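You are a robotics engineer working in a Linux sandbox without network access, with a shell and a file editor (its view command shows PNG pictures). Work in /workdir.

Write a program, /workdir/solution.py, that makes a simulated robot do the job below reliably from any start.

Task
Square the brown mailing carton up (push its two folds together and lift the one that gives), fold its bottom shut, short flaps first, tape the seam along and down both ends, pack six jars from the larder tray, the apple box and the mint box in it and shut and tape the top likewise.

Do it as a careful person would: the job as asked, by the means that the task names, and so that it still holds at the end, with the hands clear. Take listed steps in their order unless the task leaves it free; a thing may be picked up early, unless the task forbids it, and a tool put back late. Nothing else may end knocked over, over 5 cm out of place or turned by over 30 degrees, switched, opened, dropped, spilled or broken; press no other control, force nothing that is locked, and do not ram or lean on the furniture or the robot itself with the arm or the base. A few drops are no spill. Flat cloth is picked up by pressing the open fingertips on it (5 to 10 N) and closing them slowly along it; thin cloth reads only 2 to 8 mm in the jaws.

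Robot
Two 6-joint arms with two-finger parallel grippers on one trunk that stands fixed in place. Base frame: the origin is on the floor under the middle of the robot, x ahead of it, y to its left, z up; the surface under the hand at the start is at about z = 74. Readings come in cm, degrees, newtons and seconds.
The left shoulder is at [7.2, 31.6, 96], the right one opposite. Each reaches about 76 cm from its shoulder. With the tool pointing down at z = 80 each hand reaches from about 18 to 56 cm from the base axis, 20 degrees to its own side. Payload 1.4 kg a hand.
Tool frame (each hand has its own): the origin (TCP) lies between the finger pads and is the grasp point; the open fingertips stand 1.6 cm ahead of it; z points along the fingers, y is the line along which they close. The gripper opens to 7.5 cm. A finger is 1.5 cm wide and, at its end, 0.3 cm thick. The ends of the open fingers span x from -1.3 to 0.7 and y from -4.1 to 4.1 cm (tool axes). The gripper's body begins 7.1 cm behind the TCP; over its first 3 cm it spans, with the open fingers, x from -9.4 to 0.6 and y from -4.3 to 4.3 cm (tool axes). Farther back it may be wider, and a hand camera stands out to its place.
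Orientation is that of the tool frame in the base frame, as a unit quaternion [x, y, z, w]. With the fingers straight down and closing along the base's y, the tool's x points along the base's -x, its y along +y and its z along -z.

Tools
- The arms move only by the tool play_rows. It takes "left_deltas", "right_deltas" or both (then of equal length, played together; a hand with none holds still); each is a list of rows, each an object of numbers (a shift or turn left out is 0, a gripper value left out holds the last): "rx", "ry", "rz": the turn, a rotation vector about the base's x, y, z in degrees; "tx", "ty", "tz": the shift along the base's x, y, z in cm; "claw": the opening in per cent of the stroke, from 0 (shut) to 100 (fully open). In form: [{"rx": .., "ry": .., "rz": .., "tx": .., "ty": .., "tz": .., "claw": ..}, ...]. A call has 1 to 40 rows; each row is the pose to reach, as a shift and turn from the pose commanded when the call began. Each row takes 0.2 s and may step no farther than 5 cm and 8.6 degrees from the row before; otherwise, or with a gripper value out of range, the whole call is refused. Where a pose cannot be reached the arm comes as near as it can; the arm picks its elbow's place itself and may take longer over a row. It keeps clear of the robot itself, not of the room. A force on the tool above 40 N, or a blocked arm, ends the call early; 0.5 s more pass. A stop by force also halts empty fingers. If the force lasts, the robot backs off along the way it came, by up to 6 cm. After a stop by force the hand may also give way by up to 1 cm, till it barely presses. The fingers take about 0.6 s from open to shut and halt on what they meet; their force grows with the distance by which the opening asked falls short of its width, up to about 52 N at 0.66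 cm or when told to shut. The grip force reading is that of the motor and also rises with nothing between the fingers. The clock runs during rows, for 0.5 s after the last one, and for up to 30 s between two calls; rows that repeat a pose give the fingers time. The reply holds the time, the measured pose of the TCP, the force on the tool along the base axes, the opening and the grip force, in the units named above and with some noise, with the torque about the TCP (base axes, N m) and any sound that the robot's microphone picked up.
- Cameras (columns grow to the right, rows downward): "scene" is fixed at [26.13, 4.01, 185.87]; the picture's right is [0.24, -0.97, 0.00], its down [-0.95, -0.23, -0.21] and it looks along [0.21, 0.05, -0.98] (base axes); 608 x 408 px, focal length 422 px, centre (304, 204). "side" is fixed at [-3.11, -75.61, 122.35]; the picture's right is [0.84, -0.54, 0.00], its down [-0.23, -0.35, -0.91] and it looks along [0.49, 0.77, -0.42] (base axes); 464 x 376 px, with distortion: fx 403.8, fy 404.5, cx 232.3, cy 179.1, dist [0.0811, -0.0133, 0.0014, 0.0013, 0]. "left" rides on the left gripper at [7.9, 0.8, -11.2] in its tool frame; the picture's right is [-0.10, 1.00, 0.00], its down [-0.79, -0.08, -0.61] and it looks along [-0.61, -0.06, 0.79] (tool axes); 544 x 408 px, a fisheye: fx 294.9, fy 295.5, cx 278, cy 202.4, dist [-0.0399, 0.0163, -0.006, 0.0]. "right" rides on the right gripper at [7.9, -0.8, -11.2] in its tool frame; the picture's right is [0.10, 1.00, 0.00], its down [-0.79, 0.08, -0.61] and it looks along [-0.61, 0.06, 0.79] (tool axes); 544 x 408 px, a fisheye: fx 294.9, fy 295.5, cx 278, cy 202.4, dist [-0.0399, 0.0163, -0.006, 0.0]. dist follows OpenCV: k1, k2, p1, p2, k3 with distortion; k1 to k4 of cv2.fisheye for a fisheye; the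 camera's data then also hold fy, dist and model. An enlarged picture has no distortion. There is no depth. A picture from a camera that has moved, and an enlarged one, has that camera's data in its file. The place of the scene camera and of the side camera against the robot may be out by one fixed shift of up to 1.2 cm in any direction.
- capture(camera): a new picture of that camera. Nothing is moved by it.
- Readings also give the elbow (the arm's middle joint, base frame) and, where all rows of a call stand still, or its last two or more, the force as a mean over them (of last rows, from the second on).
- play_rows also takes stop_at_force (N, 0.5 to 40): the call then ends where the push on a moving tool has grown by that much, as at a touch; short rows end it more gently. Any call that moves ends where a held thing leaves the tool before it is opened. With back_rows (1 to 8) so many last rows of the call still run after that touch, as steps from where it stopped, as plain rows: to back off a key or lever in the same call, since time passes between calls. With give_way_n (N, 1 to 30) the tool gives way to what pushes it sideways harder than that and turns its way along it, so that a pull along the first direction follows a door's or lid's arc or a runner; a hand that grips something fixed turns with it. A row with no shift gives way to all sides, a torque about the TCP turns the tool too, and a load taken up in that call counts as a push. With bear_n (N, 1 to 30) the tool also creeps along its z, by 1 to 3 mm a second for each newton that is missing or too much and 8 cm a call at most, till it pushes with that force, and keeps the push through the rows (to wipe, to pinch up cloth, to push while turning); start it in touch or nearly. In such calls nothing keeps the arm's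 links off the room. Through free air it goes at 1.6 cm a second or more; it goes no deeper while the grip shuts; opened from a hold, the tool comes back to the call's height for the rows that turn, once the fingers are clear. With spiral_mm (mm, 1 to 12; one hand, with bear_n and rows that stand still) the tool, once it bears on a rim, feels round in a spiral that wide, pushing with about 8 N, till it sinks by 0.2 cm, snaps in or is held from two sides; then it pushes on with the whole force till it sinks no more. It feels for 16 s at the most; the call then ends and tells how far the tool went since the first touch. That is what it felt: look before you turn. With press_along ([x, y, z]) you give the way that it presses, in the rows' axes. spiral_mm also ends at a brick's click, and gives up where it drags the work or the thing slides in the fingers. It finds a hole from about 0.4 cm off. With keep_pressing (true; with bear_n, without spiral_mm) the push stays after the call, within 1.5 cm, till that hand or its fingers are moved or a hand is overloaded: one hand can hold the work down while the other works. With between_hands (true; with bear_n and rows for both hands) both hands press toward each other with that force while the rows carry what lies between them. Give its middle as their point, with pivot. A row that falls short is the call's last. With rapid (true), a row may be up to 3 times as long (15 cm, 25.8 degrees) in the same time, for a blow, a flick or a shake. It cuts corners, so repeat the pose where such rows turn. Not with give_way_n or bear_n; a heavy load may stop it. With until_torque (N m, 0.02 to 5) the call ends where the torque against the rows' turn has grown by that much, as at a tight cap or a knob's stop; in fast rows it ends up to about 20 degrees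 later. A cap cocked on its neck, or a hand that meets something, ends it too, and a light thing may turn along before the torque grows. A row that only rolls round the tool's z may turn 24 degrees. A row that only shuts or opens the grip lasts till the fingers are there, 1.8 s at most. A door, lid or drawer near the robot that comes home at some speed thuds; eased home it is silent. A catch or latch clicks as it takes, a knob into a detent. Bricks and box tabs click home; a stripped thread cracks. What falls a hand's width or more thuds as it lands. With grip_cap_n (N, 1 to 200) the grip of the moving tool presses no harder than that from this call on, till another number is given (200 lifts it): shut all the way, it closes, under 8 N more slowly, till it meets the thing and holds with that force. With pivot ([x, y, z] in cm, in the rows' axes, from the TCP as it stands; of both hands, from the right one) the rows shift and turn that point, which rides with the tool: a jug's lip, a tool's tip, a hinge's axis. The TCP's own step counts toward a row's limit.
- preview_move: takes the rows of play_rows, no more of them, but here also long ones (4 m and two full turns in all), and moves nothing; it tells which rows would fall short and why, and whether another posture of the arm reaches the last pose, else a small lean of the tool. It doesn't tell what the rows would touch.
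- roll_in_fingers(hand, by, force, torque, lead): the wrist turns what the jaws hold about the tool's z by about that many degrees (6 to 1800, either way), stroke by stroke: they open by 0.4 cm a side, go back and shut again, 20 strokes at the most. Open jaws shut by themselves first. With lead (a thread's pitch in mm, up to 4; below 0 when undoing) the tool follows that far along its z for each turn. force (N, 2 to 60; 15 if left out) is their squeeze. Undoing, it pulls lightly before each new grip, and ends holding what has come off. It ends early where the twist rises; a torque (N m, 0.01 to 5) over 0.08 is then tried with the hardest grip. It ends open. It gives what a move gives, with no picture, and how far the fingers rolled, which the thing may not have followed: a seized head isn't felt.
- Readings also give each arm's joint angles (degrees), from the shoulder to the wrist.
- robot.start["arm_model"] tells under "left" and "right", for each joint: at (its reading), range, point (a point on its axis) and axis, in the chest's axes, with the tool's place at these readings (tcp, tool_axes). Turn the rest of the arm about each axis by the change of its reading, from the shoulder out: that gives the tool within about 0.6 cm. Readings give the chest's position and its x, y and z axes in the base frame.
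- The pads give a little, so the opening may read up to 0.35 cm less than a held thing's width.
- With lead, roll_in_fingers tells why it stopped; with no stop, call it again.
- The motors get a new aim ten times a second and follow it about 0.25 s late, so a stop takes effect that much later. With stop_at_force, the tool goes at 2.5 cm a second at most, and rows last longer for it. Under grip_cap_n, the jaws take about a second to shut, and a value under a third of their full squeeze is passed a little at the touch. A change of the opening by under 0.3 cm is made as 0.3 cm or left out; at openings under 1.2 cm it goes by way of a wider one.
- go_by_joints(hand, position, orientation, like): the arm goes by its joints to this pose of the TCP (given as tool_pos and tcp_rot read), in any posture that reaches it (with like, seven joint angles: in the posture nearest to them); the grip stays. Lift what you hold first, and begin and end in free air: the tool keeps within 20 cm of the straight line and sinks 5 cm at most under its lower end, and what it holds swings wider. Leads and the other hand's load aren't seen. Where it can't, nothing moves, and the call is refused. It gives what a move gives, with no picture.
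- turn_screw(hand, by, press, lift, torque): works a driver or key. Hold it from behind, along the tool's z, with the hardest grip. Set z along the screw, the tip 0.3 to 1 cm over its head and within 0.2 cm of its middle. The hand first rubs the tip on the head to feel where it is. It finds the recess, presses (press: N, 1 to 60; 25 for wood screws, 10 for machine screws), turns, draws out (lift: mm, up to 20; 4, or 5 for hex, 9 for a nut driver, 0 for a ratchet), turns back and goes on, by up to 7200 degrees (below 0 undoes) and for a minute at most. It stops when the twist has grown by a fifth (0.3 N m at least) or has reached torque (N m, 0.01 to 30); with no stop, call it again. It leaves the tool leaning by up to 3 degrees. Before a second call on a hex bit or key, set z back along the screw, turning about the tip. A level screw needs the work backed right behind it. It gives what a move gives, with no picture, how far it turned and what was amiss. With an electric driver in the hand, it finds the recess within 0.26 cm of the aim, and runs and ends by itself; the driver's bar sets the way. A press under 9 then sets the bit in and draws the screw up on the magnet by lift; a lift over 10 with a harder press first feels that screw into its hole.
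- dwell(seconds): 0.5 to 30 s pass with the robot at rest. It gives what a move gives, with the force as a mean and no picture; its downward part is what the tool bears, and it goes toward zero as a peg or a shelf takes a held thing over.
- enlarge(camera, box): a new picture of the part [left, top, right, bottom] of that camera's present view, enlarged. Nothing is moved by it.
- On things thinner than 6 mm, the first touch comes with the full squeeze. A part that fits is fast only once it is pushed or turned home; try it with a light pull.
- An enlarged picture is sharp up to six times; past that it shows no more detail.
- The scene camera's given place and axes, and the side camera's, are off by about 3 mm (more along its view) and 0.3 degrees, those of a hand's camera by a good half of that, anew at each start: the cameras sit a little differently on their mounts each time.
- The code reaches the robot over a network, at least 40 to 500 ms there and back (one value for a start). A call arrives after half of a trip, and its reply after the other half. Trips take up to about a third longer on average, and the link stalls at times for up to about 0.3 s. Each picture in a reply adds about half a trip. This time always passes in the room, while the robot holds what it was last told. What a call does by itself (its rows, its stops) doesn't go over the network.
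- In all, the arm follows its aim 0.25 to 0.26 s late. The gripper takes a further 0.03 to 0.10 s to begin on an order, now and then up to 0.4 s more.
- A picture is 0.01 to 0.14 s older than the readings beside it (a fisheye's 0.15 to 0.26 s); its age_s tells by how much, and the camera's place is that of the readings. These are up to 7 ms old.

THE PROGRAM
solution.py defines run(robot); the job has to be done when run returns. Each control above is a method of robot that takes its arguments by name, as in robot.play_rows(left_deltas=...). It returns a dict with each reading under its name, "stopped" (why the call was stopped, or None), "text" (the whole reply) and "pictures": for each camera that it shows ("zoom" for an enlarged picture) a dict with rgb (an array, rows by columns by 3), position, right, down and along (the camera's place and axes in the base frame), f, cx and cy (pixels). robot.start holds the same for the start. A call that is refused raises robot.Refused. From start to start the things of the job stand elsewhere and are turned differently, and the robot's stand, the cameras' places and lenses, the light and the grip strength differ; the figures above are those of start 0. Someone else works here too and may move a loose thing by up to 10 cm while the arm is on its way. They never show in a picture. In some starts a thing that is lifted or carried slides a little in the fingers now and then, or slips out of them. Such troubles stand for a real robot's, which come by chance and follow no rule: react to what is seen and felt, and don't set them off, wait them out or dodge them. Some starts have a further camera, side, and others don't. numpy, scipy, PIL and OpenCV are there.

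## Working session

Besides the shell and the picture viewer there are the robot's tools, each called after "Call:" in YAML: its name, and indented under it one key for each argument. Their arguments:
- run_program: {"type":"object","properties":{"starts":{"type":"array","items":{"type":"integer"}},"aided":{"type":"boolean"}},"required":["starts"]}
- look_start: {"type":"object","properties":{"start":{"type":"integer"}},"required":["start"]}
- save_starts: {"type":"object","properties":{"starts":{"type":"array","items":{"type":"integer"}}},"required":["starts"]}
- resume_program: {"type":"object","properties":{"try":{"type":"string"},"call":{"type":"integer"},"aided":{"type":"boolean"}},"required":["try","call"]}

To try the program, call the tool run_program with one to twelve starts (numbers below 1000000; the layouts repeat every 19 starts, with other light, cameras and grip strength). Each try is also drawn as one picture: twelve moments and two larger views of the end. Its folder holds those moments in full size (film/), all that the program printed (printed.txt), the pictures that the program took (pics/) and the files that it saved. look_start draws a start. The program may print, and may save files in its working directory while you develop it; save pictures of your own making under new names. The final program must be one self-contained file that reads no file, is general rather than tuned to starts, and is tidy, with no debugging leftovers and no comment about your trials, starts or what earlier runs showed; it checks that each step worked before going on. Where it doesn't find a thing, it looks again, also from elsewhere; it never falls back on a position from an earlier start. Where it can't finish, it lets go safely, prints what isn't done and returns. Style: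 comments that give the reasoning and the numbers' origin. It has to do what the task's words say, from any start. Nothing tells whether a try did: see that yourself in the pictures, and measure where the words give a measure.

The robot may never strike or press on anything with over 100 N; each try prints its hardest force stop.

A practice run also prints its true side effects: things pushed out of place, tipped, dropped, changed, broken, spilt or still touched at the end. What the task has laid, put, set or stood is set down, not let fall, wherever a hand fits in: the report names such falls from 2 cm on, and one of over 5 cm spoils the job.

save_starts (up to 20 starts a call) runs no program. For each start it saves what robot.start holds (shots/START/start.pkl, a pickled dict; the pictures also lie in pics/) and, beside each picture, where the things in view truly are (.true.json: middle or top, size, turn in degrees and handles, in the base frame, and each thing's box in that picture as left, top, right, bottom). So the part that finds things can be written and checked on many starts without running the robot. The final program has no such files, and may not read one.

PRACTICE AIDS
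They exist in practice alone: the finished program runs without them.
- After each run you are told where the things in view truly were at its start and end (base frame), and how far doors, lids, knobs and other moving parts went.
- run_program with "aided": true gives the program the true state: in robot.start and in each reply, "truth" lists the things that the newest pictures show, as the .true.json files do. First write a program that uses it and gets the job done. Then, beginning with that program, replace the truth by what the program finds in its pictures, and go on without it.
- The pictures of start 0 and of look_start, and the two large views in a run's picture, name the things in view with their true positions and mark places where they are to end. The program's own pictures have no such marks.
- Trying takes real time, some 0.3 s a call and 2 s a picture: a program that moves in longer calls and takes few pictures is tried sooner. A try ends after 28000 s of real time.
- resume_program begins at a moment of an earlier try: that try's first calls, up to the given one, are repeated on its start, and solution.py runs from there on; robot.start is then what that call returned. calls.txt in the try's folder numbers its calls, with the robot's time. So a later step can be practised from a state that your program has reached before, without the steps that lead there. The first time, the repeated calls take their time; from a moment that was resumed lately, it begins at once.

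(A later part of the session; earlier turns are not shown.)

```bash
cd /workdir && cat src/a_base.py src/b_robot.py
```

```text
import math

import cv2
import numpy as np
from scipy import ndimage, optimize
from scipy.spatial.transform import Rotation

TABLE = 74.0
EX, EY, EZ = np.eye(3)
SIDES = ("left", "right")

# The carton, outside: long and short walls, their height, and the flaps (half a short wall).
LONG, WIDE, DEEP, FLAP, CARD = 22.0, 15.0, 9.6, 7.5, 0.35
FLAT_LONG, FLAT_WIDE = LONG + WIDE + 0.1, DEEP + 2 * FLAP + 0.2

TIP = np.array([-0.3, 0, 1.6]) # middle of the shut fingertips in the tool's frame


class Failed(Exception):
    """A step did not work and cannot be mended."""


# ------------------------------------------------------------------ geometry

def vec(*a):
    return np.array(a, float)


def unit(v):
    v = np.asarray(v, float)
    return v / np.linalg.norm(v)


def rot(axis, deg):
    return Rotation.from_rotvec(unit(axis) * math.radians(deg)).as_matrix()


def rotvec(R):
    """Rotation vector in degrees."""
    return np.degrees(Rotation.from_matrix(R).as_rotvec())


def from_rotvec(v):
    return Rotation.from_rotvec(np.radians(v)).as_matrix()


def heading(v):
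    return math.degrees(math.atan2(v[1], v[0]))


def level(deg):
    return vec(math.cos(math.radians(deg)), math.sin(math.radians(deg)), 0)


def wrap(a, period=360.0):
    return (a + period / 2) % period - period / 2


class Pose:
    """A rigid frame: origin p and axes R (columns)."""

    def __init__(self, p=(0, 0, 0), R=None):
        self.p = np.array(p, float)
        self.R = np.eye(3) if R is None else np.array(R, float)

    def __matmul__(self, other):
        return Pose(self.p + self.R @ other.p, self.R @ other.R)

    def __call__(self, *pts):
        pts = np.array(pts[0] if len(pts) == 1 else pts, float)
        return pts @ self.R.T + self.p

    def inv(self):
        return Pose(-self.R.T @ self.p, self.R.T)

    def shifted(self, v):
        return Pose(self.p + v, self.R)

    def turned(self, axis, deg, about=None):
        about = self.p if about is None else about
        Q = rot(axis, deg)
        return Pose(about + Q @ (self.p - about), Q @ self.R)

    def toward(self, other, t):
        return Pose(self.p + t * (other.p - self.p), from_rotvec(t * rotvec(other.R @ self.R.T)) @ self.R)

    def gap(self, other):
        """Distance (cm) and angle (degrees) to another pose."""
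        return np.linalg.norm(other.p - self.p), np.linalg.norm(rotvec(other.R @ self.R.T))


def tool_axes(z, x):
    """Tool axes with the fingers along z and the camera side as near to x as can be."""
    z = unit(z)
    x = unit(np.asarray(x, float) - z * np.dot(x, z))
    return np.column_stack([x, np.cross(z, x), z])


def down(yaw=0.0, lean=0.0):
    """Fingers down, the camera behind them as seen along the heading yaw; lean tips them toward that heading."""
    return rot(EZ, yaw) @ rot(EY, -lean) @ np.diag([-1.0, 1.0, -1.0])


# ---------------------------------------------------------------- kinematics
# Link lengths as robot.start["arm_model"] gives them with the arm turned to its zero posture.
SHOULDER_Z, SHOULDER_OUT, UPPER = 96.0, 2.0, 26.4
FORE, FORE_BEND = math.hypot(24.5, 6.0), math.degrees(math.atan2(6.0, 24.5))
WRIST, WRIST_TO_TCP = 7.4, vec(4.4, 0, 16.63)
LIMITS = np.array([[-148, 173], [-88, 118], [2, 175], [-88, 88], [2, 178], [-118, 118]], float)


def hand_sign(side):
    return 1.0 if side == "left" else -1.0


def arm_frames(side, q):
    """Shoulder, elbow, wrist-pitch and wrist-centre points and the tool's pose at the joint angles q."""
    s = hand_sign(side)
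    R = rot(EZ, -s * q[0])
    shoulder = vec(6, 30 * s, SHOULDER_Z) + R @ vec(SHOULDER_OUT, 0, 0)
    R = R @ rot(EY, q[1])
    elbow = shoulder + R @ vec(0, 0, UPPER)
    R = R @ rot(EY, q[2] - 90)
    pitch = elbow + R @ vec(24.5, 0, 6.0)
    R = R @ rot(EY, q[3])
    centre = pitch + R @ vec(WRIST, 0, 0)
    R = R @ rot(EZ, s * (q[4] - 90)) @ rot(EX, -s * q[5]) @ rot(EY, 90)
    return shoulder, elbow, pitch, centre, Pose(centre + R @ WRIST_TO_TCP, R)


def solve_arm(side, pose):
    """Joint angles for a tool pose and their least room (degrees) to a limit; the room is negative out of reach."""
    s = hand_sign(side)
    w = pose.p - pose.R @ WRIST_TO_TCP - vec(6, 30 * s, SHOULDER_Z)
    yaw = heading(w)
    R = rot(EZ, -yaw) @ pose.R
    z = R[:, 2]
    tilt = math.degrees(math.atan2(-z[2], z[0]))
    if tilt < -120:
        tilt += 360
    swing = math.degrees(math.asin(np.clip(z[1], -1, 1)))
    x = (rot(EY, tilt) @ rot(EZ, swing)).T @ R[:, 0]
    roll = math.degrees(math.atan2(x[1], -x[2]))
    r = math.hypot(w[0], w[1]) - SHOULDER_OUT - WRIST * math.cos(math.radians(tilt))
    h = w[2] + WRIST * math.sin(math.radians(tilt))
    d = math.hypot(r, h)
    short = max(d - (UPPER + FORE), 0.0)
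    d = min(max(d, 2.0), UPPER + FORE - 1e-6)
    inner = math.degrees(math.acos((UPPER ** 2 + FORE ** 2 - d * d) / (2 * UPPER * FORE)))
    lift = math.degrees(math.atan2(r, h) - math.acos((UPPER ** 2 + d * d - FORE ** 2) / (2 * UPPER * d)))
    bend = 180 - inner + FORE_BEND
    q = vec(-s * yaw, lift, bend, tilt - lift - bend + 90, 90 + s * swing, -s * roll)
    # A nearly straight elbow is a limit too: 12 degrees from straight is counted as none to spare.
    room = min(np.min(q - LIMITS[:, 0]), np.min(LIMITS[:, 1] - q), 168 - inner - 10 * short)
    return q, room


# ------------------------------------------------------------------- cameras

class View:
    """One picture with the data of its camera."""

    def __init__(self, pic):
        self.rgb = np.asarray(pic["rgb"])
        self.pose = Pose(pic["position"], Rotation.from_matrix(
            np.column_stack([pic["right"], pic["down"], pic["along"]])).as_matrix())
        self.f = vec(pic["f"], pic.get("fy", pic["f"]))
        self.c = vec(pic["cx"], pic["cy"])
        self.model = pic.get("model")
        self.dist = np.array(pic.get("dist", np.zeros(5)), float)

    def _bend(self, n):
        r2 = np.sum(n * n, -1, keepdims=True)
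        k = self.dist
        if self.model == "fisheye":
            r = np.sqrt(r2) + 1e-9
            t = np.arctan(r)
            return n / r * t * (1 + t * t * (k[0] + t * t * (k[1] + t * t * (k[2] + t * t * k[3]))))
        if self.model:
            x, y = n[..., :1], n[..., 1:]
            skew = np.concatenate([2 * k[2] * x * y + k[3] * (r2 + 2 * x * x),
                                   k[2] * (r2 + 2 * y * y) + 2 * k[3] * x * y], -1)
            return n * (1 + r2 * (k[0] + r2 * (k[1] + r2 * k[4]))) + skew
        return n

    def pixel(self, pts):
        """Pixel (column, row; whole numbers at pixel middles) of base-frame points."""
        c = (np.asarray(pts, float) - self.pose.p) @ self.pose.R
        return self._bend(c[..., :2] / np.maximum(c[..., 2:], 1e-3)) * self.f + self.c - 0.5

    def ray(self, px):
        want = (np.asarray(px, float) + 0.5 - self.c) / self.f
        n = want
        if self.model == "fisheye":
            k, d = self.dist, np.linalg.norm(want, axis=-1, keepdims=True) + 1e-9
            t = d
            for _ in range(8):
                t = d / (1 + t * t * (k[0] + t * t * (k[1] + t * t * (k[2] + t * t * k[3]))))
            n = want / d * np.tan(np.minimum(t, 1.55))
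        elif self.model:
            for _ in range(8):
                n = n + want - self._bend(n)
        return np.concatenate([n, np.ones_like(n[..., :1])], -1) @ self.pose.R.T

    def at_height(self, px, z):
        d = self.ray(px)
        return self.pose.p + d * ((z - self.pose.p[2]) / d[..., 2])[..., None]


# -------------------------------------------------------------------- motion

class ArmModel:
    """Where a tool truly is at given joint readings.

    Its 14 numbers: six joint offsets, the shift and the tilt of the arm's foot, and the shift of the camera on its mount.
    """
    USUAL = np.r_[0, 0.4, np.zeros(8), -0.9, np.zeros(3)]
    SPREAD = np.r_[0.4, 0.4, 0.5, 2.5, 2.0, 2.5, 1.5, 1.5, 0.4, 0.3, 0.3, 0.18, 0.18, 0.18]
    SOFT = vec(0.19, 0.19, 0.22, 5.4, 5.6, 6.0)         # degrees that a motor lags its aim for each N m
    GIVE = vec(0.04, 0.025, 0.07, 0.34, 0.51, 0.5)      # degrees that a joint yields behind its motor for each N m
    WEIGHTS = (11.8, 9.8, 6.9, 8.8)                     # N: upper arm, forearm, wrist, hand

    def __init__(self, side, numbers=None):
        self.side = side
        self.numbers = self.USUAL.copy() if numbers is None else numbers
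        foot, tilt = vec(6, 30 * hand_sign(side), 92), from_rotvec([*self.numbers[9:11], 0])
        self.foot = Pose(foot - tilt @ foot + self.numbers[6:9], tilt)
        self.mount = Pose(self.numbers[11:14])

    def torques(self, q, forces=()):
        """Joint torques (N m) of the arm's own weight, and of outside forces given as (point on the tool, force)."""
        shoulder, elbow, pitch, centre, tool = arm_frames(self.side, q)
        s = hand_sign(self.side)
        across = level(90 - s * q[0])
        origins = np.array([vec(6, 30 * s, 0), shoulder, elbow, pitch, centre, centre])
        axes = np.array([-s * EZ, across, across, across, s * np.cross(unit(centre - pitch), across), -s * tool.R[:, 2]])

        def of(point, force):
            return np.sum(np.cross(point - origins, force) * axes, 1) / 100

        middles = [(shoulder + elbow) / 2, (elbow + pitch) / 2, (pitch + centre) / 2, centre + 7 * tool.R[:, 2]]
        own = sum(of(p, -w * EZ) * (np.arange(6) <= k + 1) for k, (p, w) in enumerate(zip(middles, self.WEIGHTS)))
        return own, sum((of(tool(p), f) for p, f in forces), np.zeros(6))

    def true_pose(self, q, read, lag=0.0):
        """The motors' lag behind their aim tells the outside torques, and so how far the joints yield to them."""
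        bent = q + self.numbers[:6] + self.GIVE * (self.torques(q)[0] - lag / self.SOFT)
        return self.foot @ arm_frames(self.side, bent)[-1] @ arm_frames(self.side, q)[-1].inv() @ read

    def joints_for(self, pose, forces=()):
        """The motors' aim that brings the tool to a true pose against outside forces."""
        q = solve_arm(self.side, self.foot.inv() @ pose)[0]
        own, outside = self.torques(q, forces)
        return q - self.numbers[:6] - self.GIVE * (own + outside) - self.SOFT * outside


class Arm:
    """One arm: aim and at are true poses, told and read are the same in the motors' terms.

    It bears a load (point on the tool, weight) and pushes with a force at its contact point.
    """

    def __init__(self, side, reply):
        self.side, self.model, self.told = side, ArmModel(side), None
        self.load, self.contact, self.push = (np.zeros(3), 0.0), TIP, np.zeros(3)
        self.take(reply)
        self.aim, self.claw = self.at, 100.0

    def take(self, reply):
        s = self.side
        self.q = np.delete(np.array(reply[s + "_joint angles"], float), 2)
        self.read = Pose(reply[s + "_tool_pos"], Rotation.from_quat(reply[s + "_tcp_rot"]).as_matrix())
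        self.told = self.told or self.read
        self.lag = solve_arm(s, self.told)[0] - solve_arm(s, self.read)[0]
        self.at = self.model.true_pose(self.q, self.read, self.lag)
        self.force = np.array(reply[s + "_ft_force"], float)
        self.gap = float(reply[s + "_finger_gap"])
        self.grip = float(reply[s + "_finger_force"])

    def refit(self, model):
        """Takes up a new model; the arm stays where it is."""
        self.model = model
        self.aim = self.at = model.true_pose(self.q, self.read, self.lag)

    def joints_for(self, pose, push):
        return self.model.joints_for(pose, [(self.load[0], -self.load[1] * EZ), (self.contact, -push)])

    def command(self, pose, push):
        return arm_frames(self.side, np.clip(self.joints_for(pose, push), LIMITS[:, 0] + 0.5, LIMITS[:, 1] - 0.5))[-1]

    def room(self, pose, push=np.zeros(3)):
        """Degrees to the nearest joint limit at this true pose."""
        q = self.joints_for(pose, push)
        return min(solve_arm(self.side, self.model.foot.inv() @ pose)[1], np.min(q - LIMITS[:, 0]), np.min(LIMITS[:, 1] - q))


class Rig:
    """The robot, driven by true poses in the scene camera's frame."""

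    def __init__(self, robot):
        self.robot = robot
        self.arms = {s: Arm(s, robot.start) for s in SIDES}
        self.left, self.right = self.arms["left"], self.arms["right"]
        self.scene_drop = 0.0
        self.scene = View(robot.start["pictures"]["scene"])

    def call(self, name, **args):
        reply = getattr(self.robot, name)(**args)
        if "left_tool_pos" in reply:
            for arm in self.arms.values():
                arm.told = None if reply["stopped"] else arm.told
                arm.take(reply)
        return reply

    def play(self, tracks, **options):
        """Plays equally long lists of (pose, claw, push), one a hand; tells why it stopped early, if it did."""
        sides = list(tracks)
        last = [self.arms[s].told for s in sides]
        rows = []
        for entries in zip(*tracks.values()):
            told = [self.arms[s].command(pose, push) for s, (pose, _, push) in zip(sides, entries)]
            # Pushes and loads lengthen the motors' steps: split those that pass a row's limits.
            n = math.ceil(max(max(d / 4.9, a / 8.5, 0.01) for d, a in (p.gap(t) for p, t in zip(last, told))))
            rows += [([p.toward(t, (k + 1) / n) for p, t in zip(last, told)], entries) for k in range(n)]
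            last = told
        for i in range(0, len(rows), 40):
            part, args = rows[i:i + 40], dict(options)
            for k, side in enumerate(sides):
                arm = self.arms[side]
                deltas = [np.r_[t[k].p - arm.told.p, rotvec(t[k].R @ arm.told.R.T), e[k][1]] for t, e in part]
                args[side + "_deltas"] = [dict(zip(("tx", "ty", "tz", "rx", "ry", "rz", "claw"), map(float, d))) for d in deltas]
                arm.told, (arm.aim, arm.claw, arm.push) = part[-1][0][k], part[-1][1][k]
            stopped = self.call("play_rows", **args)["stopped"]
            if stopped:
                for arm in self.arms.values():
                    arm.aim, arm.push = arm.at, np.zeros(3)
                return stopped
        return None

    def move(self, left=None, right=None, claw=None, push=None, step=3.0, turn=7.0, rows=1, hold=0, **options):
        """Straight moves through a pose or a list of poses; two hands pass their n-th poses together.

        claw and push are one value or one for each side; a push grows over the first leg.
        """
        goals = {s: g if isinstance(g, list) else [g] for s, g in zip(SIDES, (left, right)) if g is not None}
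        legs = max(len(g) for g in goals.values())
        claws, pushes = ({s: v.get(s) if isinstance(v, dict) else v for s in goals} for v in (claw, push))
        tracks = {s: [] for s in goals}
        last = {s: self.arms[s].aim for s in goals}
        for k in range(legs):
            nxt = {s: g[min(k, len(g) - 1)] for s, g in goals.items()}
            gaps = [last[s].gap(nxt[s]) for s in goals]
            n = max(rows, math.ceil(max(max(d / step, a / turn) for d, a in gaps)))
            for s in goals:
                arm = self.arms[s]
                c = arm.claw if claws[s] is None else claws[s]
                f = arm.push if pushes[s] is None else pushes[s] * np.ones(3)
                tracks[s] += [(last[s].toward(nxt[s], t), c, f + (arm.push - f) * (1 - t) * (k == 0))
                              for t in np.arange(1, n + 1) / n]
            last = nxt
        for track in tracks.values():
            track += track[-1:] * hold
        return self.play(tracks, **options)

    def feel(self, poses, way=-EZ, most=1.5):
        """Feels for a surface that the hands should meet at these poses; tells how much sooner each one met it."""
        found = {}
        for depth in np.arange(0.2, most, 0.3):
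            self.move(**{s: p.shifted(depth * way) for s, p in poses.items() if s not in found}, step=0.5)
            for side, pose in poses.items():
                arm = self.arms[side]
                if side not in found and -arm.force @ way > 6:    # friction alone reads up to 4 N
                    found[side] = (pose(arm.contact) - arm.at(arm.contact)) @ way
            if len(found) == len(poses):
                break
        return found

    def _placed(self, camera, picture):
        view = View(picture)
        if camera in SIDES:
            arm = self.arms[camera]
            view.pose = arm.at @ arm.model.mount @ arm.read.inv() @ view.pose
        elif camera == "scene":
            view.pose = view.pose.shifted(-self.scene_drop * EZ)
        return view

    def look(self, camera="scene"):
        return self._placed(camera, self.call("capture", camera=camera)["pictures"][camera])

    def zoom(self, camera, box):
        reply = self.call("enlarge", camera=camera, box=[int(round(b)) for b in box])
        return self._placed(camera, reply["pictures"]["zoom"])

    def close_up(self, point, half):
        """An enlarged scene picture that shows at least half cm round the point."""
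        size = vec(*self.scene.rgb.shape[1::-1])
        reach = half * self.scene.f[0] / ((point - self.scene.pose.p) @ self.scene.pose.R[:, 2])
        reach = size * min(reach / size[1], 0.5)
        middle = np.clip(self.scene.pixel(point), reach, size - reach)
        return self.zoom("scene", [*(middle - reach), *(middle + reach)])
```

```bash
cd /workdir && cat src/c_see.py src/d_calib.py src/e_job.py src/dev.py dry.py build.sh last.sh off.py
```

```text
# ---------------------------------------------------------------- perception

def blur(a, sigma):
    return cv2.GaussianBlur(a, (0, 0), sigma)


def disc(radius):
    n = 2 * max(1, int(round(radius))) + 1
    return cv2.getStructuringElement(cv2.MORPH_ELLIPSE, (n, n))


def pick(image, px, mode=cv2.INTER_LINEAR):
    """The image's values at an array of pixels of any shape."""
    flat = np.ascontiguousarray(px, np.float32).reshape(-1, 2)
    n = len(flat)
    flat = np.pad(flat, ((0, -n % 1024), (0, 0))).reshape(-1, 1024, 2)
    out = cv2.remap(image, flat, None, mode)
    return out.reshape((-1,) + image.shape[2:])[:n].reshape(px.shape[:-1] + image.shape[2:])


def sample(view, pts, mask=None):
    """Colours of base-frame points in a view, and which of them it shows."""
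    px = view.pixel(pts)
    if mask is None:
        mask = np.pad(np.ones(np.subtract(view.rgb.shape[:2], 4), np.uint8), 2)
    seen = (pick(mask, px, cv2.INTER_NEAREST) > 0) & ((pts - view.pose.p) @ view.pose.R[:, 2] > 1)
    return pick(view.rgb, px).astype(np.float32), seen


def grid(frame, xs, ys, res):
    """Points of a frame's x-y plane laid out as a map: x up, y to the left."""
    X, Y = np.meshgrid(np.arange(xs[1], xs[0], -res), np.arange(ys[1], ys[0], -res), indexing="ij")
    return frame(np.stack([X, Y, np.zeros_like(X)], -1))


class BenchMap(View):
    """Enlarged scene pictures joined into one that looks straight down from the scene camera's place."""
    RES = 0.15
    XS, YS = (12.0, 88.0), (-72.0, 68.0)

    def __init__(self, tiles):
        self.points = grid(Pose((0, 0, TABLE)), self.XS, self.YS, self.RES)
        total, weight = 0.0, 0.0
        for tile in tiles:
            colours, seen = sample(tile, self.points)
            w = cv2.distanceTransform(seen.astype(np.uint8), cv2.DIST_L2, 3)
            total, weight = total + colours * w[..., None], weight + w
        self.seen = weight > 0
        eye = tiles[0].pose.p
        View.__init__(self, dict(
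            rgb=(total / np.maximum(weight, 1e-3)[..., None]).round().astype(np.uint8), position=eye,
            right=-EY, down=-EX, along=-EZ, f=(eye[2] - TABLE) / self.RES,
            cx=(self.YS[1] - eye[1]) / self.RES + 0.5, cy=(self.XS[1] - eye[0]) / self.RES + 0.5))


def map_bench(rig):
    """Covers the bench with enlarged scene pictures of about 0.13 cm a pixel."""
    scene = rig.look("scene")
    height, width = scene.rgb.shape[:2]
    px = scene.pixel(grid(Pose((0, 0, TABLE)), (18, 80), (-64, 58), 3.0)).reshape(-1, 2)
    px = px[np.all((px > 0) & (px < (width, height)), axis=1)]
    size = np.minimum(1.0, 0.13 * scene.f[0] / (scene.pose.p[2] - TABLE)) * vec(width, height)
    low, high = px.min(0), px.max(0)
    steps = [np.linspace(low[k], max(low[k], high[k] - size[k]), 1 + math.ceil(max(0, high[k] - low[k] - size[k]) / (size[k] - 6)))
             for k in (0, 1)]
    tiles = []
    for u in steps[0]:
        for v in steps[1]:
            corner = np.minimum(vec(u, v), vec(width, height) - size)
            if np.all((px >= corner) & (px <= corner + size), axis=1).sum() > 3:
                tiles.append(rig.zoom("scene", [*corner, *(corner + size)]))
    return BenchMap(tiles)


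def place(x, y, yaw, z=TABLE):
    return Pose((x, y, z), rot(EZ, yaw))


def log_colours(rgb):
    """Logarithms, so that a step between two colours is as strong in dim light as in bright."""
    return np.log(np.asarray(rgb, np.float32) + 8)


def find_flat_carton(bench):
    """The flat carton's frame (x toward its top flaps, y toward its left fold) by its outline, creases and two slots."""
    res, best = 0.2, (-np.inf, None)

    def score_map(frame, half):
        pts = grid(frame, (-half, half), (-half - 6, half + 6), res)
        img = blur(log_colours(sample(bench, pts)[0]), 0.8)
        across, along = (np.minimum(np.linalg.norm(g, axis=-1), 0.06) for g in np.gradient(img, axis=(0, 1)))
        grey = img.mean(-1)
        slot = np.clip(np.minimum(np.roll(grey, 4, 1), np.roll(grey, -4, 1)) - grey, 0, 0.4)
        crease = np.clip(np.minimum(np.roll(grey, 4, 0), np.roll(grey, -4, 0)) - grey, -0.05, 0.08)

        def line(image, x, y, dx, dy):
            mean = cv2.blur(image, (max(1, round(dy / res)), max(1, round(dx / res))))
            return ndimage.shift(mean, (x / res, y / res), order=0)

        total = 0.0
        for s in (-1, 1):
            total = (total + np.log(0.01 + line(across, s * FLAT_WIDE / 2, 0, 0, FLAT_LONG - 2))
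                     + np.log(0.01 + line(along, 0, s * FLAT_LONG / 2, FLAT_WIDE - 2, 0))
                     + np.log(0.03 + line(slot, s * 8.7, FLAT_LONG / 2 - WIDE - 0.1, 6, 0))
                     + np.log(0.07 + line(crease, s * DEEP / 2, 0, 0, FLAT_LONG - 2)))
        k = np.unravel_index(np.argmax(total), total.shape)
        return total[k], Pose(pts[k], frame.R)

    for yaw in np.arange(-40, 40.1, 2.0):
        best = max(best, score_map(place(43, 0, yaw, TABLE + 1.1), 36), key=lambda b: b[0])
    rough = best[1]
    for turn in np.arange(-1.5, 1.6, 0.5):
        best = max(best, score_map(rough.turned(EZ, turn), 16), key=lambda b: b[0])
    return place(*best[1].p[:2], heading(best[1].R[:, 0])), best[0]


# --------------------------------------------------------------- calibration

def grain(rgb, valid, sigma):
    """The wood's pattern without light and shade: a band pass, scaled to even contrast."""
    g, k = log_colours(rgb.mean(-1)), valid.astype(np.float32)
    d = (blur(g * k, sigma) / (blur(k, sigma) + 1e-4) - blur(g * k, 3 * sigma) / (blur(k, 3 * sigma) + 1e-4)) * k
    return d / np.sqrt(blur(d * d, 5 * sigma) / (blur(k, 5 * sigma) + 1e-3) + 0.006 ** 2)


def beside_fingers(view):
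    """Mask of a hand picture without the black gripper and the lens's dark corners."""
    dark = cv2.morphologyEx((view.rgb.max(-1) < 60).astype(np.uint8), cv2.MORPH_OPEN, np.ones((7, 7), np.uint8))
    mask = 1 - cv2.dilate(dark, np.ones((15, 15), np.uint8))
    mask[300:] = mask[:3] = mask[:, :3] = mask[:, -3:] = 0
    return mask


def locate_camera(bench, bare, view, pivot):
    """A hand camera's true pose, found by laying its picture of the bench over the map; None if they don't match."""
    res, first = bench.RES, view.pose
    col, row = bench.pixel(vec(*(first.p + 10 * first.R[:, 2])[:2], TABLE)).astype(int)
    part = (slice(max(row - 200, 0), row + 200), slice(max(col - 200, 0), col + 200))
    pts, rgb, known = bench.points[part], bench.rgb[part].astype(np.float32), bare[part]
    near = np.linalg.norm(pts[..., :2] - first.p[:2], axis=-1) < 1.3 * (first.p[2] - TABLE)
    mask = beside_fingers(view)

    # The error is mostly a turn about the fingertips: try each yaw, and let a shift stand in for the tilt.
    wood, best = np.pad(grain(rgb[::2, ::2], known[::2, ::2], 1.0), 14), (-np.inf, None)
    for yaw in np.arange(-9, 9.1, 1.5):
        view.pose = first.turned(EZ, yaw, pivot)
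        colours, seen = sample(view, pts[::2, ::2], mask)
        match = cv2.matchTemplate(wood, grain(colours, seen & near[::2, ::2], 1.0), cv2.TM_CCORR)
        shift = (14 - np.array(np.unravel_index(match.argmax(), match.shape))) * 2 * res
        best = max(best, (match.max(), view.pose.shifted(vec(*shift, 0))), key=lambda b: b[0])
    view.pose = best[1]

    # Gauss-Newton on all six freedoms; places that don't correlate (things, shadows) lose their weight.
    for sigma, skip, rounds in ((1.5, 2, 8), (1.0, 2, 6), (1.2, 1, 5)):
        p, k, n = pts[::skip, ::skip], known[::skip, ::skip], near[::skip, ::skip]
        a = grain(rgb[::skip, ::skip], k, sigma)
        for _ in range(rounds):
            colours, seen = sample(view, p, mask)
            b = grain(colours, seen & n & k, sigma)
            use = cv2.erode((seen & n & k).astype(np.uint8), np.ones((5, 5), np.uint8)) > 0
            alike = (blur(a * b, 8 * sigma) / np.sqrt(blur(a * a, 8 * sigma) * blur(b * b, 8 * sigma) + 1e-3))[use]
            if use.sum() < 1000:
                return None
            weight = np.clip(alike, 0, 1) ** 3 / (1 + (a - b)[use] ** 2)
            slope = -np.stack(np.gradient((a + b) / 2), -1)[use] / (res * skip)
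            ray = p[use] - view.pose.p
            normal = np.column_stack([slope, -(slope * ray[:, :2]).sum(1) / ray[:, 2]])
            J = np.hstack([normal, np.radians(np.cross(ray, normal))])
            change = 1.3 * np.linalg.solve(J.T @ (J * weight[:, None]) + np.eye(6), J.T @ (weight * (b - a)[use]))
            view.pose = Pose(view.pose.p + change[:3], from_rotvec(change[3:]) @ view.pose.R)
    good = (alike > 0.6).sum() > 8000 and np.abs(change).max() < 0.04
    return view.pose if good else None


def fit_arms(shots, nadir):
    """Both arms' models and the map's scale from (side, joints, read tool pose, read camera pose, true camera pose)."""
    def misfits(x):
        models = {s: ArmModel(s, ArmModel.USUAL + x[14 * k:14 * k + 14] * ArmModel.SPREAD) for k, s in enumerate(SIDES)}
        rows = []
        for side, q, read, camera, found in shots:
            guess = models[side].true_pose(q, read) @ models[side].mount @ read.inv() @ camera
            place_ = nadir + (1 + 0.006 * x[28]) * (guess.p - nadir)
            rows.append(np.r_[(found.p - place_) / 0.07, rotvec(found.R @ guess.R.T) / 0.15])
        return models, np.array(rows)

    x = np.zeros(29)
    for loss in ("linear", "cauchy"):
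        x = optimize.least_squares(lambda v: np.r_[misfits(v)[1].ravel(), v], x, loss=loss, f_scale=2.5, max_nfev=8).x
    models, rows = misfits(x)
    return models, 0.006 * x[28], np.sqrt((rows ** 2).mean(1))


# Looks for the left arm (the right one mirrors them): place, heading, lean, and turns about the tool's x and z.
CALIBRATION_LOOKS = (((38, 44, 96), 45, 15, 10, 0), ((52, 36, 94), -25, 25, -15, -20), ((54, 20, 93), 10, 15, 15, -35),
                     ((46, 16, 95), -45, 25, 0, 15), ((32, 18, 91), -10, 0, -15, -45), ((30, 30, 97), 0, 20, 20, 55),
                     ((44, 40, 92), 15, 5, -20, 50), ((28, 44, 93), 50, 5, 0, -40))


def calibrate(rig, bench, bare):
    """The motors' readings are some degrees off: measure both arms against the scene camera's map."""
    shots = []
    for rise in (0.0, 2.5):
        for (x, y, z), yaw, lean, swing, roll in CALIBRATION_LOOKS:
            goals = {}
            for side in SIDES:
                s = hand_sign(side)
                goals[side] = Pose((x - rise, s * y, z + rise), down(s * yaw, lean) @ rot(EX, s * swing) @ rot(EZ, s * roll))
            rig.move(**goals, step=4.5, turn=8.2, hold=1)
            for side, arm in rig.arms.items():
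                view = rig.look(side)
                camera = arm.read @ (arm.at @ arm.model.mount).inv() @ view.pose
                found = locate_camera(bench, bare, view, arm.at.p)
                if found is not None:
                    shots.append((side, arm.q, arm.read, camera, found))
        models, scale, misfit = fit_arms(shots, vec(*bench.pose.p[:2], TABLE))
        good = [sum(shot[0] == side and m < 2.5 for shot, m in zip(shots, misfit)) for side in SIDES]
        if min(good) >= 4:
            break
    else:
        raise Failed("the hand cameras could not be matched with the scene camera")
    for side, arm in rig.arms.items():
        arm.refit(models[side])
    # A map that came out too large was taken from lower down than the camera's data say.
    rig.scene_drop = (bench.pose.p[2] - TABLE) * scale / (1 + scale)
    bench.pose = bench.pose.shifted(-rig.scene_drop * EZ)
    return good, misfit


# ----------------------------------------------------------------- the job


def tip_at(point, R, tip=TIP):
    return Pose(point - R @ tip, R)


PARK = {s: Pose((14, 56 * hand_sign(s), 98), down(60 * hand_sign(s))) for s in SIDES}


class Job:
    def __init__(self, robot):
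        self.rig = Rig(robot)

    def survey(self):
        rig = self.rig
        rig.move(**PARK, step=4.5, turn=8.2)
        bench = map_bench(rig)
        flat, _ = find_flat_carton(bench)
        inside = np.abs(flat.inv()(bench.points))
        bare = bench.seen & ((inside[..., 0] > FLAT_WIDE / 2 + 3) | (inside[..., 1] > FLAT_LONG / 2 + 3))
        print(calibrate(rig, bench, bare), rig.scene_drop, [a.model.numbers for a in rig.arms.values()])
        self.flat, _ = find_flat_carton(bench)
        self.bench = bench


# ---- dev helpers
FLUSH=1
import pickle, os, time, sys, io
np.set_printoptions(precision=2, suppress=True, linewidth=200)
NCALL = [0]
_call = Rig.call
def _counted(self, name, **a):
    r = _call(self, name, **a)
    NCALL[0] += 1
    if r.get('stopped'): print('  [%d] %s STOPPED: %s' % (NCALL[0], name, r['stopped'][:90]))
    if name == 'play_rows':
        for l in r['text'].split('\n'):
            if l.split(':')[0].split('_')[0] not in ('left','right','time','chest position','chest axes') and l.strip() and 'joints allow' not in l and not l.startswith('stop'): print('  [%d] |' % NCALL[0], l[:300])
    if 'truth' in r: Rig.truth = r['truth']
    if 'time' in r: Rig.time = r['time']
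    with open('states.pkl', 'ab') as f: pickle.dump((NCALL[0], _plain(self.arms), Rig.truth), f)
    return r
Rig.call = _counted
Rig.truth = []; Rig.time = 0
_play = Rig.play
def _checked(self, tracks, **o):
    for s, tr in tracks.items():
        rooms = [self.arms[s].room(p, f) for p, c, f in tr]
        if min(rooms) < 0.5:
            k = int(np.argmin(rooms)); print('  [%d] LIMIT %s room %.1f at row %d/%d' % (NCALL[0] + 1, s, rooms[k], k, len(tr)), tr[k][0].p, self.arms[s].joints_for(tr[k][0], tr[k][2]).round(0))
    return _play(self, tracks, **o)
Rig.play = _checked
def show(rig, tag, sides=SIDES):
    for s in sides:
        a = rig.arms[s]
        print('[%d] %s %s aim' % (NCALL[0], tag, s[0]), a.aim.p.round(1), 'err', a.at.p - a.aim.p, rotvec(a.at.R @ a.aim.R.T).round(1), 'F', a.force.round(0), 'gap', a.gap, 'q', a.q.round(0).astype(int))
def truth(name, t=None):
    return [x for x in (t or Rig.truth) if x['name'] == name]
def tshow(tag=''):
    o = []
    for x in Rig.truth:
        n = x['name'].replace('brown mailing carton', 'C')
        if 'now' in x: o.append('%s=%.0f' % (n[2:].replace(' flap','').replace(' bottom','B').replace(' top','T').replace(' wall','W'), x['now']))
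        elif n in ('C', 'red tape gun'): o.append('%s %s yaw %.0f tilt %s' % (n, x['centre'], x['yaw'], x.get('tilt')))
    print('[%d] T %s:' % (NCALL[0], tag), '; '.join(sorted(o)))
def save(name, v):
    cv2.imwrite(name + '.png', cv2.cvtColor(v.rgb if isinstance(v, View) else v, cv2.COLOR_RGB2BGR))
NSNAP = [0]
def snap(rig, p, half=22, cams=('scene', 'side'), tag=''):
    for cam in cams:
        if cam in SIDES: z = rig.look(cam)
        elif cam == 'scene': z = rig.close_up(np.array(p, float), half)
        else:
            v = getattr(rig, 'sideview', None)
            if v is None: continue
            c = v.pixel(p); h = half * v.f[0] / np.linalg.norm(v.pose.p - p)
            H, W = v.rgb.shape[:2]
            hw, hh = min(h * W / H, W / 2), min(h, H / 2)
            c = np.clip(c, [hw, hh], [W - hw, H - hh])
            z = rig.zoom(cam, [c[0] - hw, c[1] - hh, c[0] + hw, c[1] + hh])
        save('s%02d_%s_%s' % (NSNAP[0], tag, cam), z); NSNAP[0] += 1
    tshow(tag)
def _plain(o):
    if isinstance(o, (Pose, View, Arm, ArmModel, Rig, Job)) or type(o).__module__ == Pose.__module__ and hasattr(o, '__dict__') and not isinstance(o, type):
        return ('__obj__', type(o).__name__, {k: _plain(v) for k, v in o.__dict__.items() if k not in ('robot', 'left', 'right') or not isinstance(o, Rig)})
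    if isinstance(o, dict): return {k: _plain(v) for k, v in o.items()}
    if isinstance(o, list): return [_plain(v) for v in o]
    if isinstance(o, tuple): return tuple(_plain(v) for v in o)
    return o
def _live(o):
    if isinstance(o, tuple) and len(o) == 3 and isinstance(o[0], str) and o[0] == '__obj__':
        c = globals()[o[1]]; x = c.__new__(c); x.__dict__.update({k: _live(v) for k, v in o[2].items()}); return x
    if isinstance(o, dict): return {k: _live(v) for k, v in o.items()}
    if isinstance(o, list): return [_live(v) for v in o]
    if isinstance(o, tuple): return tuple(_live(v) for v in o)
    return o
def checkpoint(job, name):
    job.rig.call('dwell', seconds=0.5)
    job.truth_ = Rig.truth
    pickle.dump((NCALL[0], _plain(job)), open('ck_%s.pkl' % name, 'wb'))
    print('CHECKPOINT', name, 'call', NCALL[0], 'time', Rig.time)
def begin(robot, run=None, name=None, at=None):
    if run is None:
        job = Job(robot)
        if 'side' in robot.start['pictures']: job.rig.sideview = View(robot.start['pictures']['side'])
        return job
    NCALL[0], o = pickle.load(open('/workdir/runs/%s/ck_%s.pkl' % (run, name), 'rb'))
    job = _live(o); rig = job.rig
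    rig.robot = robot; rig.left, rig.right = rig.arms['left'], rig.arms['right']
    for a in rig.arms.values():
        if not hasattr(a,'push'): a.load, a.contact, a.push, a.lag = (np.zeros(3), 0.0), TIP, np.zeros(3), np.zeros(6)
    Rig.truth = getattr(job, 'truth_', None) or robot.start.get('truth', [])
    if at:
        with open('/workdir/runs/%s/states.pkl' % at[0], 'rb') as f:
            while NCALL[0] != at[1] or f.tell() == 0: NCALL[0], arms, Rig.truth = pickle.load(f)
        rig.arms = _live(arms); rig.left, rig.right = rig.arms['left'], rig.arms['right']
    return job
def jacobian(side, q):
    T0 = arm_frames(side, q)[-1]; J = np.zeros((6, 6))
    for k in range(6):
        d = np.zeros(6); d[k] = 0.01; T = arm_frames(side, q + d)[-1]
        J[:, k] = np.r_[(T.p - T0.p) / 100, np.radians(rotvec(T.R @ T0.R.T))] / math.radians(0.01)
    return J

def tframe():
    t = truth('brown mailing carton inside')[0]
    return place(t['top'][0], t['top'][1], t['yaw'] + 90) @ Pose((4.2, -7.5, 0))
def theta():
    w = [x['now'] if 'back' not in x['name'] else 180 - x['now'] for x in Rig.truth if 'wall' in x['name']]
    return round(w[0], 1) if w else None
def tbox():
    """true frame of the carton: origin at the middle of the front wall's inner face; x to the top flaps, y to the left fold"""
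    t = truth('brown mailing carton inside')[0]
    return place(t['top'][0], t['top'][1], t['yaw'] + 90) @ Pose((4.2, 0, 0))
"""dry run of solution.py on a kinematic mock (resume experiments only): crashes and LIMIT warnings."""
import runpy, pickle, os, sys, json, numpy as np, re, glob
from scipy.spatial.transform import Rotation
os.makedirs('/tmp/dry', exist_ok=True)
G = runpy.run_path('/workdir/solution.py'); G = G['run'].__globals__
S = pickle.load(open('/workdir/shots/2/start.pkl', 'rb'))
T = json.load(open('/workdir/shots/2/pics/000_scene.true.json'))['things']
class Mock:
    class Refused(Exception): pass
    start = dict(S, truth=T)
    def __init__(s): s.t = 0; s.told = None
    def reply(s):
        r = dict(stopped=None, text='', time=s.t, truth=G['Rig'].truth or T, pictures={})
        for k, a in s.rig.arms.items():
            p = s.told[k]; q = G['solve_arm'](k, p)[0]
            r.update({k+'_joint angles': np.insert(q, 2, 0), k+'_tool_pos': p.p, k+'_tcp_rot': Rotation.from_matrix(p.R).as_quat(), k+'_ft_force': [0,0,7], k+'_moment': [0,0,0], k+'_finger_gap': s.claw[k]*.075, k+'_finger_force': 0})
        return r
    def play_rows(s, **a):
        for k in ('left', 'right'):
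            rows = a.get(k+'_deltas')
            if not rows: continue
            p0 = last = s.told[k]; assert len(rows) <= 40
            for r in rows:
                p = G['Pose'](p0.p + [r['tx'], r['ty'], r['tz']], G['from_rotvec']([r['rx'], r['ry'], r['rz']]) @ p0.R)
                d, an = last.gap(p); assert d <= 5 and an <= 8.6, (d, an); last = p
            s.told[k] = last; s.claw[k] = r['claw']; n = len(rows)
        s.t += 0.2*n + 0.7
        return s.reply()
    def dwell(s, seconds): s.t += seconds; return s.reply()
    def capture(s, camera): return dict(pictures={camera: S['pictures'][camera]}, stopped=None)
    def enlarge(s, camera, box): return dict(pictures={'zoom': S['pictures'][camera]}, stopped=None)
m = Mock(); b = G['begin']
def begin(*a, **k):
    j = b(*a, **k); m.rig = j.rig; m.told = {k: x.told for k, x in j.rig.arms.items()}; m.claw = {k: x.claw for k, x in j.rig.arms.items()}
    return j
G['begin'] = begin
os.chdir('/tmp/dry')
import io, contextlib
buf = io.StringIO()
try:
    with contextlib.redirect_stdout(buf): G['run'](m)
finally:
    L = [l for l in buf.getvalue().split('\n') if 'LIMIT' in l or len(sys.argv) > 1]
    print('\n'.join(L[:25 if len(sys.argv) == 1 else 200])); print('dry time %.0f' % m.t)
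#!/bin/bash
# build.sh exp/file.py : dev build
cd /workdir; cat src/[a-z]_*.py src/dev.py $1 > solution.py; python3 -m py_compile solution.py
#!/bin/bash
# last.sh [cols] [width] [glob]: montage of the snaps of the newest run
d=$(ls -d /workdir/runs/* | sort | tail -1); python3 /workdir/mont.py /workdir/v.png ${1:-3} ${2:-464} $d/${3:-s[0-9]*}.png; echo $d
import glob,pickle
for f in sorted(glob.glob('/workdir/src/[a-z]_*.py')): exec(open(f).read())
np.set_printoptions(precision=2, suppress=True, linewidth=200)
def mkview(d):
    v=View.__new__(View); v.__dict__.update(d); v.pose=Pose(*d['pose']); return v
def save(name, v):
    cv2.imwrite(name, cv2.cvtColor(v.rgb if isinstance(v, View) else v, cv2.COLOR_RGB2BGR))
def loadpic(path):
    import json
    d=json.load(open(path+'.json')); d['rgb']=cv2.cvtColor(cv2.imread(path+'.png'),cv2.COLOR_BGR2RGB); return View(d)
def ortho(v,z,x0,x1,y0,y1,res):
    X,Y=np.meshgrid(np.arange(x1,x0,-res),np.arange(y1,y0,-res),indexing='ij')
    P=np.stack([X,Y,np.full_like(X,z)],-1)
    px=v.pixel(P).astype(np.float32)
    ok=(((P-v.pose.p)@v.pose.R)[...,2]>1)&(px[...,0]>=0)&(px[...,1]>=0)&(px[...,0]<v.rgb.shape[1]-1)&(px[...,1]<v.rgb.shape[0]-1)
    return cv2.remap(v.rgb,px[...,0],px[...,1],cv2.INTER_LINEAR)*ok[...,None].astype(np.uint8),ok
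def mkbench(d):
    b=BenchMap.__new__(BenchMap); b.__dict__.update(d); b.pose=Pose(*d['pose']); b.points=grid(Pose((0,0,TABLE)),b.XS,b.YS,b.RES); return b
def benches():
    import json
    for f in sorted(glob.glob('/workdir/runs/005*/data.pkl'))+sorted(glob.glob('/workdir/runs/004*/data.pkl')):
        s=int(f.split('start')[1].split('/')[0]); D=pickle.load(open(f,'rb'))
        b=mkbench(D['map']) if 'map' in D else BenchMap([mkview(t) for t in D['tiles']])
        yield s,b,json.load(open(f'/workdir/shots/{s%19}/pics/000_scene.true.json'))['things']
```

```bash
cd /workdir && cat exp/e10.py exp/e11.py exp/e12.py; python3 -c "
import json
t=json.load(open('shots/2/pics/000_scene.true.json')) if False else None
" ; ls shots/2 shots/2/pics; ls runs
```

```text
def run(robot):
    job=begin(robot,'006_start2','a'); rig=job.rig
    off=job.off=job.flat.p-tframe().p
    F=job.flat; G=place(33,-10,0)
    def pads(F,dz): return {s:F@tip_at(vec(0,11*hand_sign(s),1.0+dz[s]),down(0)) for s in SIDES}
    z0={s:0 for s in SIDES}
    rig.move(**pads(F,{s:3 for s in SIDES}),claw=0); rig.move(**pads(F,{s:.8 for s in SIDES}),step=1)
    dz=rig.feel(pads(F,z0))
    rig.move(**pads(F,dz),push=-3*EZ,rows=2)
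    rig.move(**pads(G,dz),push=-3*EZ+4*unit(G.p-F.p),step=1.2,turn=3)
    rig.move(**pads(G,dz),push=-3*EZ);rig.move(**pads(G,{s:4 for s in SIDES}),push=0)
    F=tframe().shifted(off); print(F.p,heading(F.R[:,0]))
    rig.left.contact=vec(-0.3,-0.3,1.6); rig.right.contact=vec(-0.3,-3.75,1.6)
    dz=dict(z0)
    def at(gap,zl,zr,th=2,ll=30):
        c=vec(-2,-3.5-15*math.cos(math.radians(th))-gap,zr+15*math.sin(math.radians(th))-0.52+dz['right'])
        return dict(left=F@tip_at(vec(-2,18.5+gap,zl+dz['left']),rot(EX,-ll)@down(0),rig.left.contact),
                    right=F@tip_at(c,rot(EX,14+th/6)@down(0),rig.right.contact))
    rig.move(**at(1.2,4,4),claw=dict(left=0,right=100)); rig.move(**at(1.2,1.2,1),step=1.5)
    d=rig.feel(at(1.2,0.3,0)); print(d); dz.update(d)
    rig.move(**at(1.2,0.33,0.75),push=0); rig.move(**at(0,0.33,0.75),step=0.4)
    y=F.R[:,1]
    def rep(tag):
        o=[]
        for s,a in rig.arms.items():
            t=F.inv()@a.at; o.append('%s %s F %s'%(s[0],(t(a.contact)-dz[s]*EZ).round(1)[1:],(F.R.T@a.force).round(0)[1:]))
        c=truth('brown mailing carton')
        print(NCALL[0],tag,*o,theta(),c[0]['foot_top_z'][1] if c else '')
    for f,th in ((6,2),(6,10),(10,10),(14,10),(18,10),(22,10),(26,10)):
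        rig.move(**at(0,0.33,0.75,th),push={'left':-f*y,'right':f*y},step=0.5,rows=3,hold=1); rep(f)
        if theta()>4: break
    else: return
    for th,f in ((16,11),(24,9),(35,6),(50,4),(70,3),(90,2)):
        u=unit(F(0,18.5,0)-at(0,0,0,th)['right'](rig.right.contact))
        rig.move(**at(0,0.33,0.75,th),push={'left':-f*u,'right':f*u},step=0.8,rows=3); rep(th)
    checkpoint(job,'b')
    for top in (90,115,135):
        ll=30 if top==90 else 45
        rig.move(**at(0,0.33,0.75,min(top,95),ll=ll),step=1.2); 
        if top>95: rig.move(right=[at(0,0.33,1.0,t)['right'] for t in np.arange(100,top+1,5)],step=1.2)
        rep(top); snap(rig,F(0,5,7),cams=('side',))
        th=top
        while theta()<th+12 and th>15:
            th-=15; rig.move(right=at(0,0.33,0.75,th)['right'],push=0,step=1.2); rep(' back %d'%th)
        F=tframe().shifted(off)
        rig.move(**at(0,0.33,0.75,th,ll=30))
        rig.move(right=[at(0,0.33,0.75,t)['right'] for t in np.arange(th,91,5)] or rig.right.aim,step=1.2)
def run(robot):
    job=begin(robot,'015_start2','b'); rig=job.rig
    def R(F,th,gap=0,lean=35):
        u=vec(0,-math.cos(math.radians(th/2)),math.sin(math.radians(th/2)))
        c=vec(-2,-11-15*math.cos(math.radians(th)),0.2+15*math.sin(math.radians(th)))+gap*u
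        return F@tip_at(c,rot(EX,lean)@down(0),rig.right.contact)
    for top in (90,105,120,132):
        F=tbox().shifted(job.off); th=theta()
        if top>90:
            rig.move(right=[R(F,th,3),R(F,th,0)],step=2)
            rig.move(right=[R(F,t,0) for t in np.arange(th,top+1,4)],step=1.2); print('top',theta(),rig.right.force)
            rig.move(right=R(F,top-15,2.5),push=0,step=1); print(theta())
        rig.move(right=rig.right.aim.shifted(vec(0,-12,3)),push=0,step=1.5); print('released from',top,theta())
        rig.call('dwell',seconds=4); print(NCALL[0],' later',theta(),rig.left.force)
    rig.move(left=rig.left.aim.shifted(vec(0,3,4))); print(NCALL[0],theta())
    snap(rig,F(0,5,7),cams=('side',))
def run(robot):
    job=begin(robot,'015_start2','b',at=('016_start2',80)); rig=job.rig
    rig.right.contact=rig.left.contact=TIP
    rig.move(left=[rig.left.aim.shifted(14*EZ),PARK['left']])
    F=tbox().shifted(job.off); th0=theta()
    def top(F,th,up=0): return F@tip_at(vec(0,-4-15*math.cos(math.radians(th)),0.7+15*math.sin(math.radians(th))+up),down(0))
    rig.move(right=[top(F,th0,4),top(F,th0,0.7)],claw=80)
    dz=rig.feel({'right':top(F,th0)}); print(dz,theta()); dz=dz['right']
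    rig.move(right=top(F,th0,dz),push=-6*EZ+2.5*F.R[:,1],rows=2)
    rig.move(right=[top(F,t,dz) for t in np.arange(th0,112,4)],step=1); print(theta(),rig.right.force)
    rig.move(right=[top(F,t,dz) for t in np.arange(112,135,3.6)],push=-3*EZ+1*F.R[:,1],step=1); print(theta(),rig.right.force)
    G=place(46,-4,0)
    rig.move(right=top(G,134,dz),push=-4*EZ+2*EX,step=1); print(theta(),rig.right.force)
    rig.call('dwell',seconds=10); tshow()
    for t in (120,105,95,85,75):
        rig.move(right=top(G,t,dz+(1.5 if t<=95 else 0)),push=0,step=0.7); print(t,theta())
    rig.move(right=top(G,75,4)); print(NCALL[0],'rest',theta())
    F=tbox().shifted(job.off); th=theta()
    # A: box frame x long, y wide, z to the top flaps
    box=F@Pose((0,-7.5*math.cos(math.radians(th))*2,7.85),np.column_stack([EY,EZ,EX]))
    g=35
    hold=Pose((0,7.68,-4.8-7.5+2.0),tool_axes(rot(EY,g)@EZ,-EX))
    grip=box@hold
    back=grip.shifted(-6*F.R[:,0])
    rig.move(right=[Pose(back.p+vec(0,-6,8),back.toward(rig.right.aim,.5).R),back],claw=70); show(rig,'pre',['right'])
    rig.move(right=grip,step=1.5); snap(rig,box.p,cams=('side',))
    rig.move(right=grip,claw=0,hold=3,grip_cap_n=20); show(rig,'grip',['right'])
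    end=Pose((44,-4,TABLE+12.3),rot(EZ,20)@np.diag([1.,-1,-1]))
    corners=np.array([[x,y,z] for x in (-11,11) for y in (-7.85,7.85) for z in (-12.3,12.3)])
    path=[]
    for t in np.linspace(0,1,13):
        b=Pose(box.p+t*(end.p-box.p),rot(EZ,t*wrap(20-heading(box.R[:,0])))@rot(box.R[:,0],90*t)@box.R)
        b.p[2]+=TABLE+2.0-b(corners)[:,2].min(); path.append(b@hold)
    print(b.R,end.R)
    rig.move(right=path[:7],step=1.5,turn=5); snap(rig,box.p+5*EZ,cams=('side',))
    rig.move(right=path[7:],step=1.5,turn=5); snap(rig,box.p+5*EZ,cams=('side',))
    rig.move(right=end@hold,step=0.5); show(rig,'down',['right'])
    rig.move(right=end@hold,claw=50,hold=2,grip_cap_n=200); rig.move(right=(end@hold).shifted(4.5*EZ-2*EX)); rig.move(right=Pose((22,-35,100),down(20)))
    snap(rig,end.p)
    print([t for t in Rig.truth if t['name'].endswith(('carton','inside'))])
shots/2:
pics
start.pkl

shots/2/pics:
000_left.json
000_left.png
000_left.true.json
000_right.json
000_right.png
000_right.true.json
000_scene.json
000_scene.png
000_scene.true.json
000_side.json
000_side.png
000_side.true.json
002_start0
003_start12
004_start12
004_start18
004_start6
005_start19
005_start20
005_start21
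005_start22
005_start27
005_start28
005_start29
005_start32
006_start2
007_start2
008_start2
009_start2
010_start2
011_start2
012_start2
013_start2
014_start2
015_start2
016_start2
```

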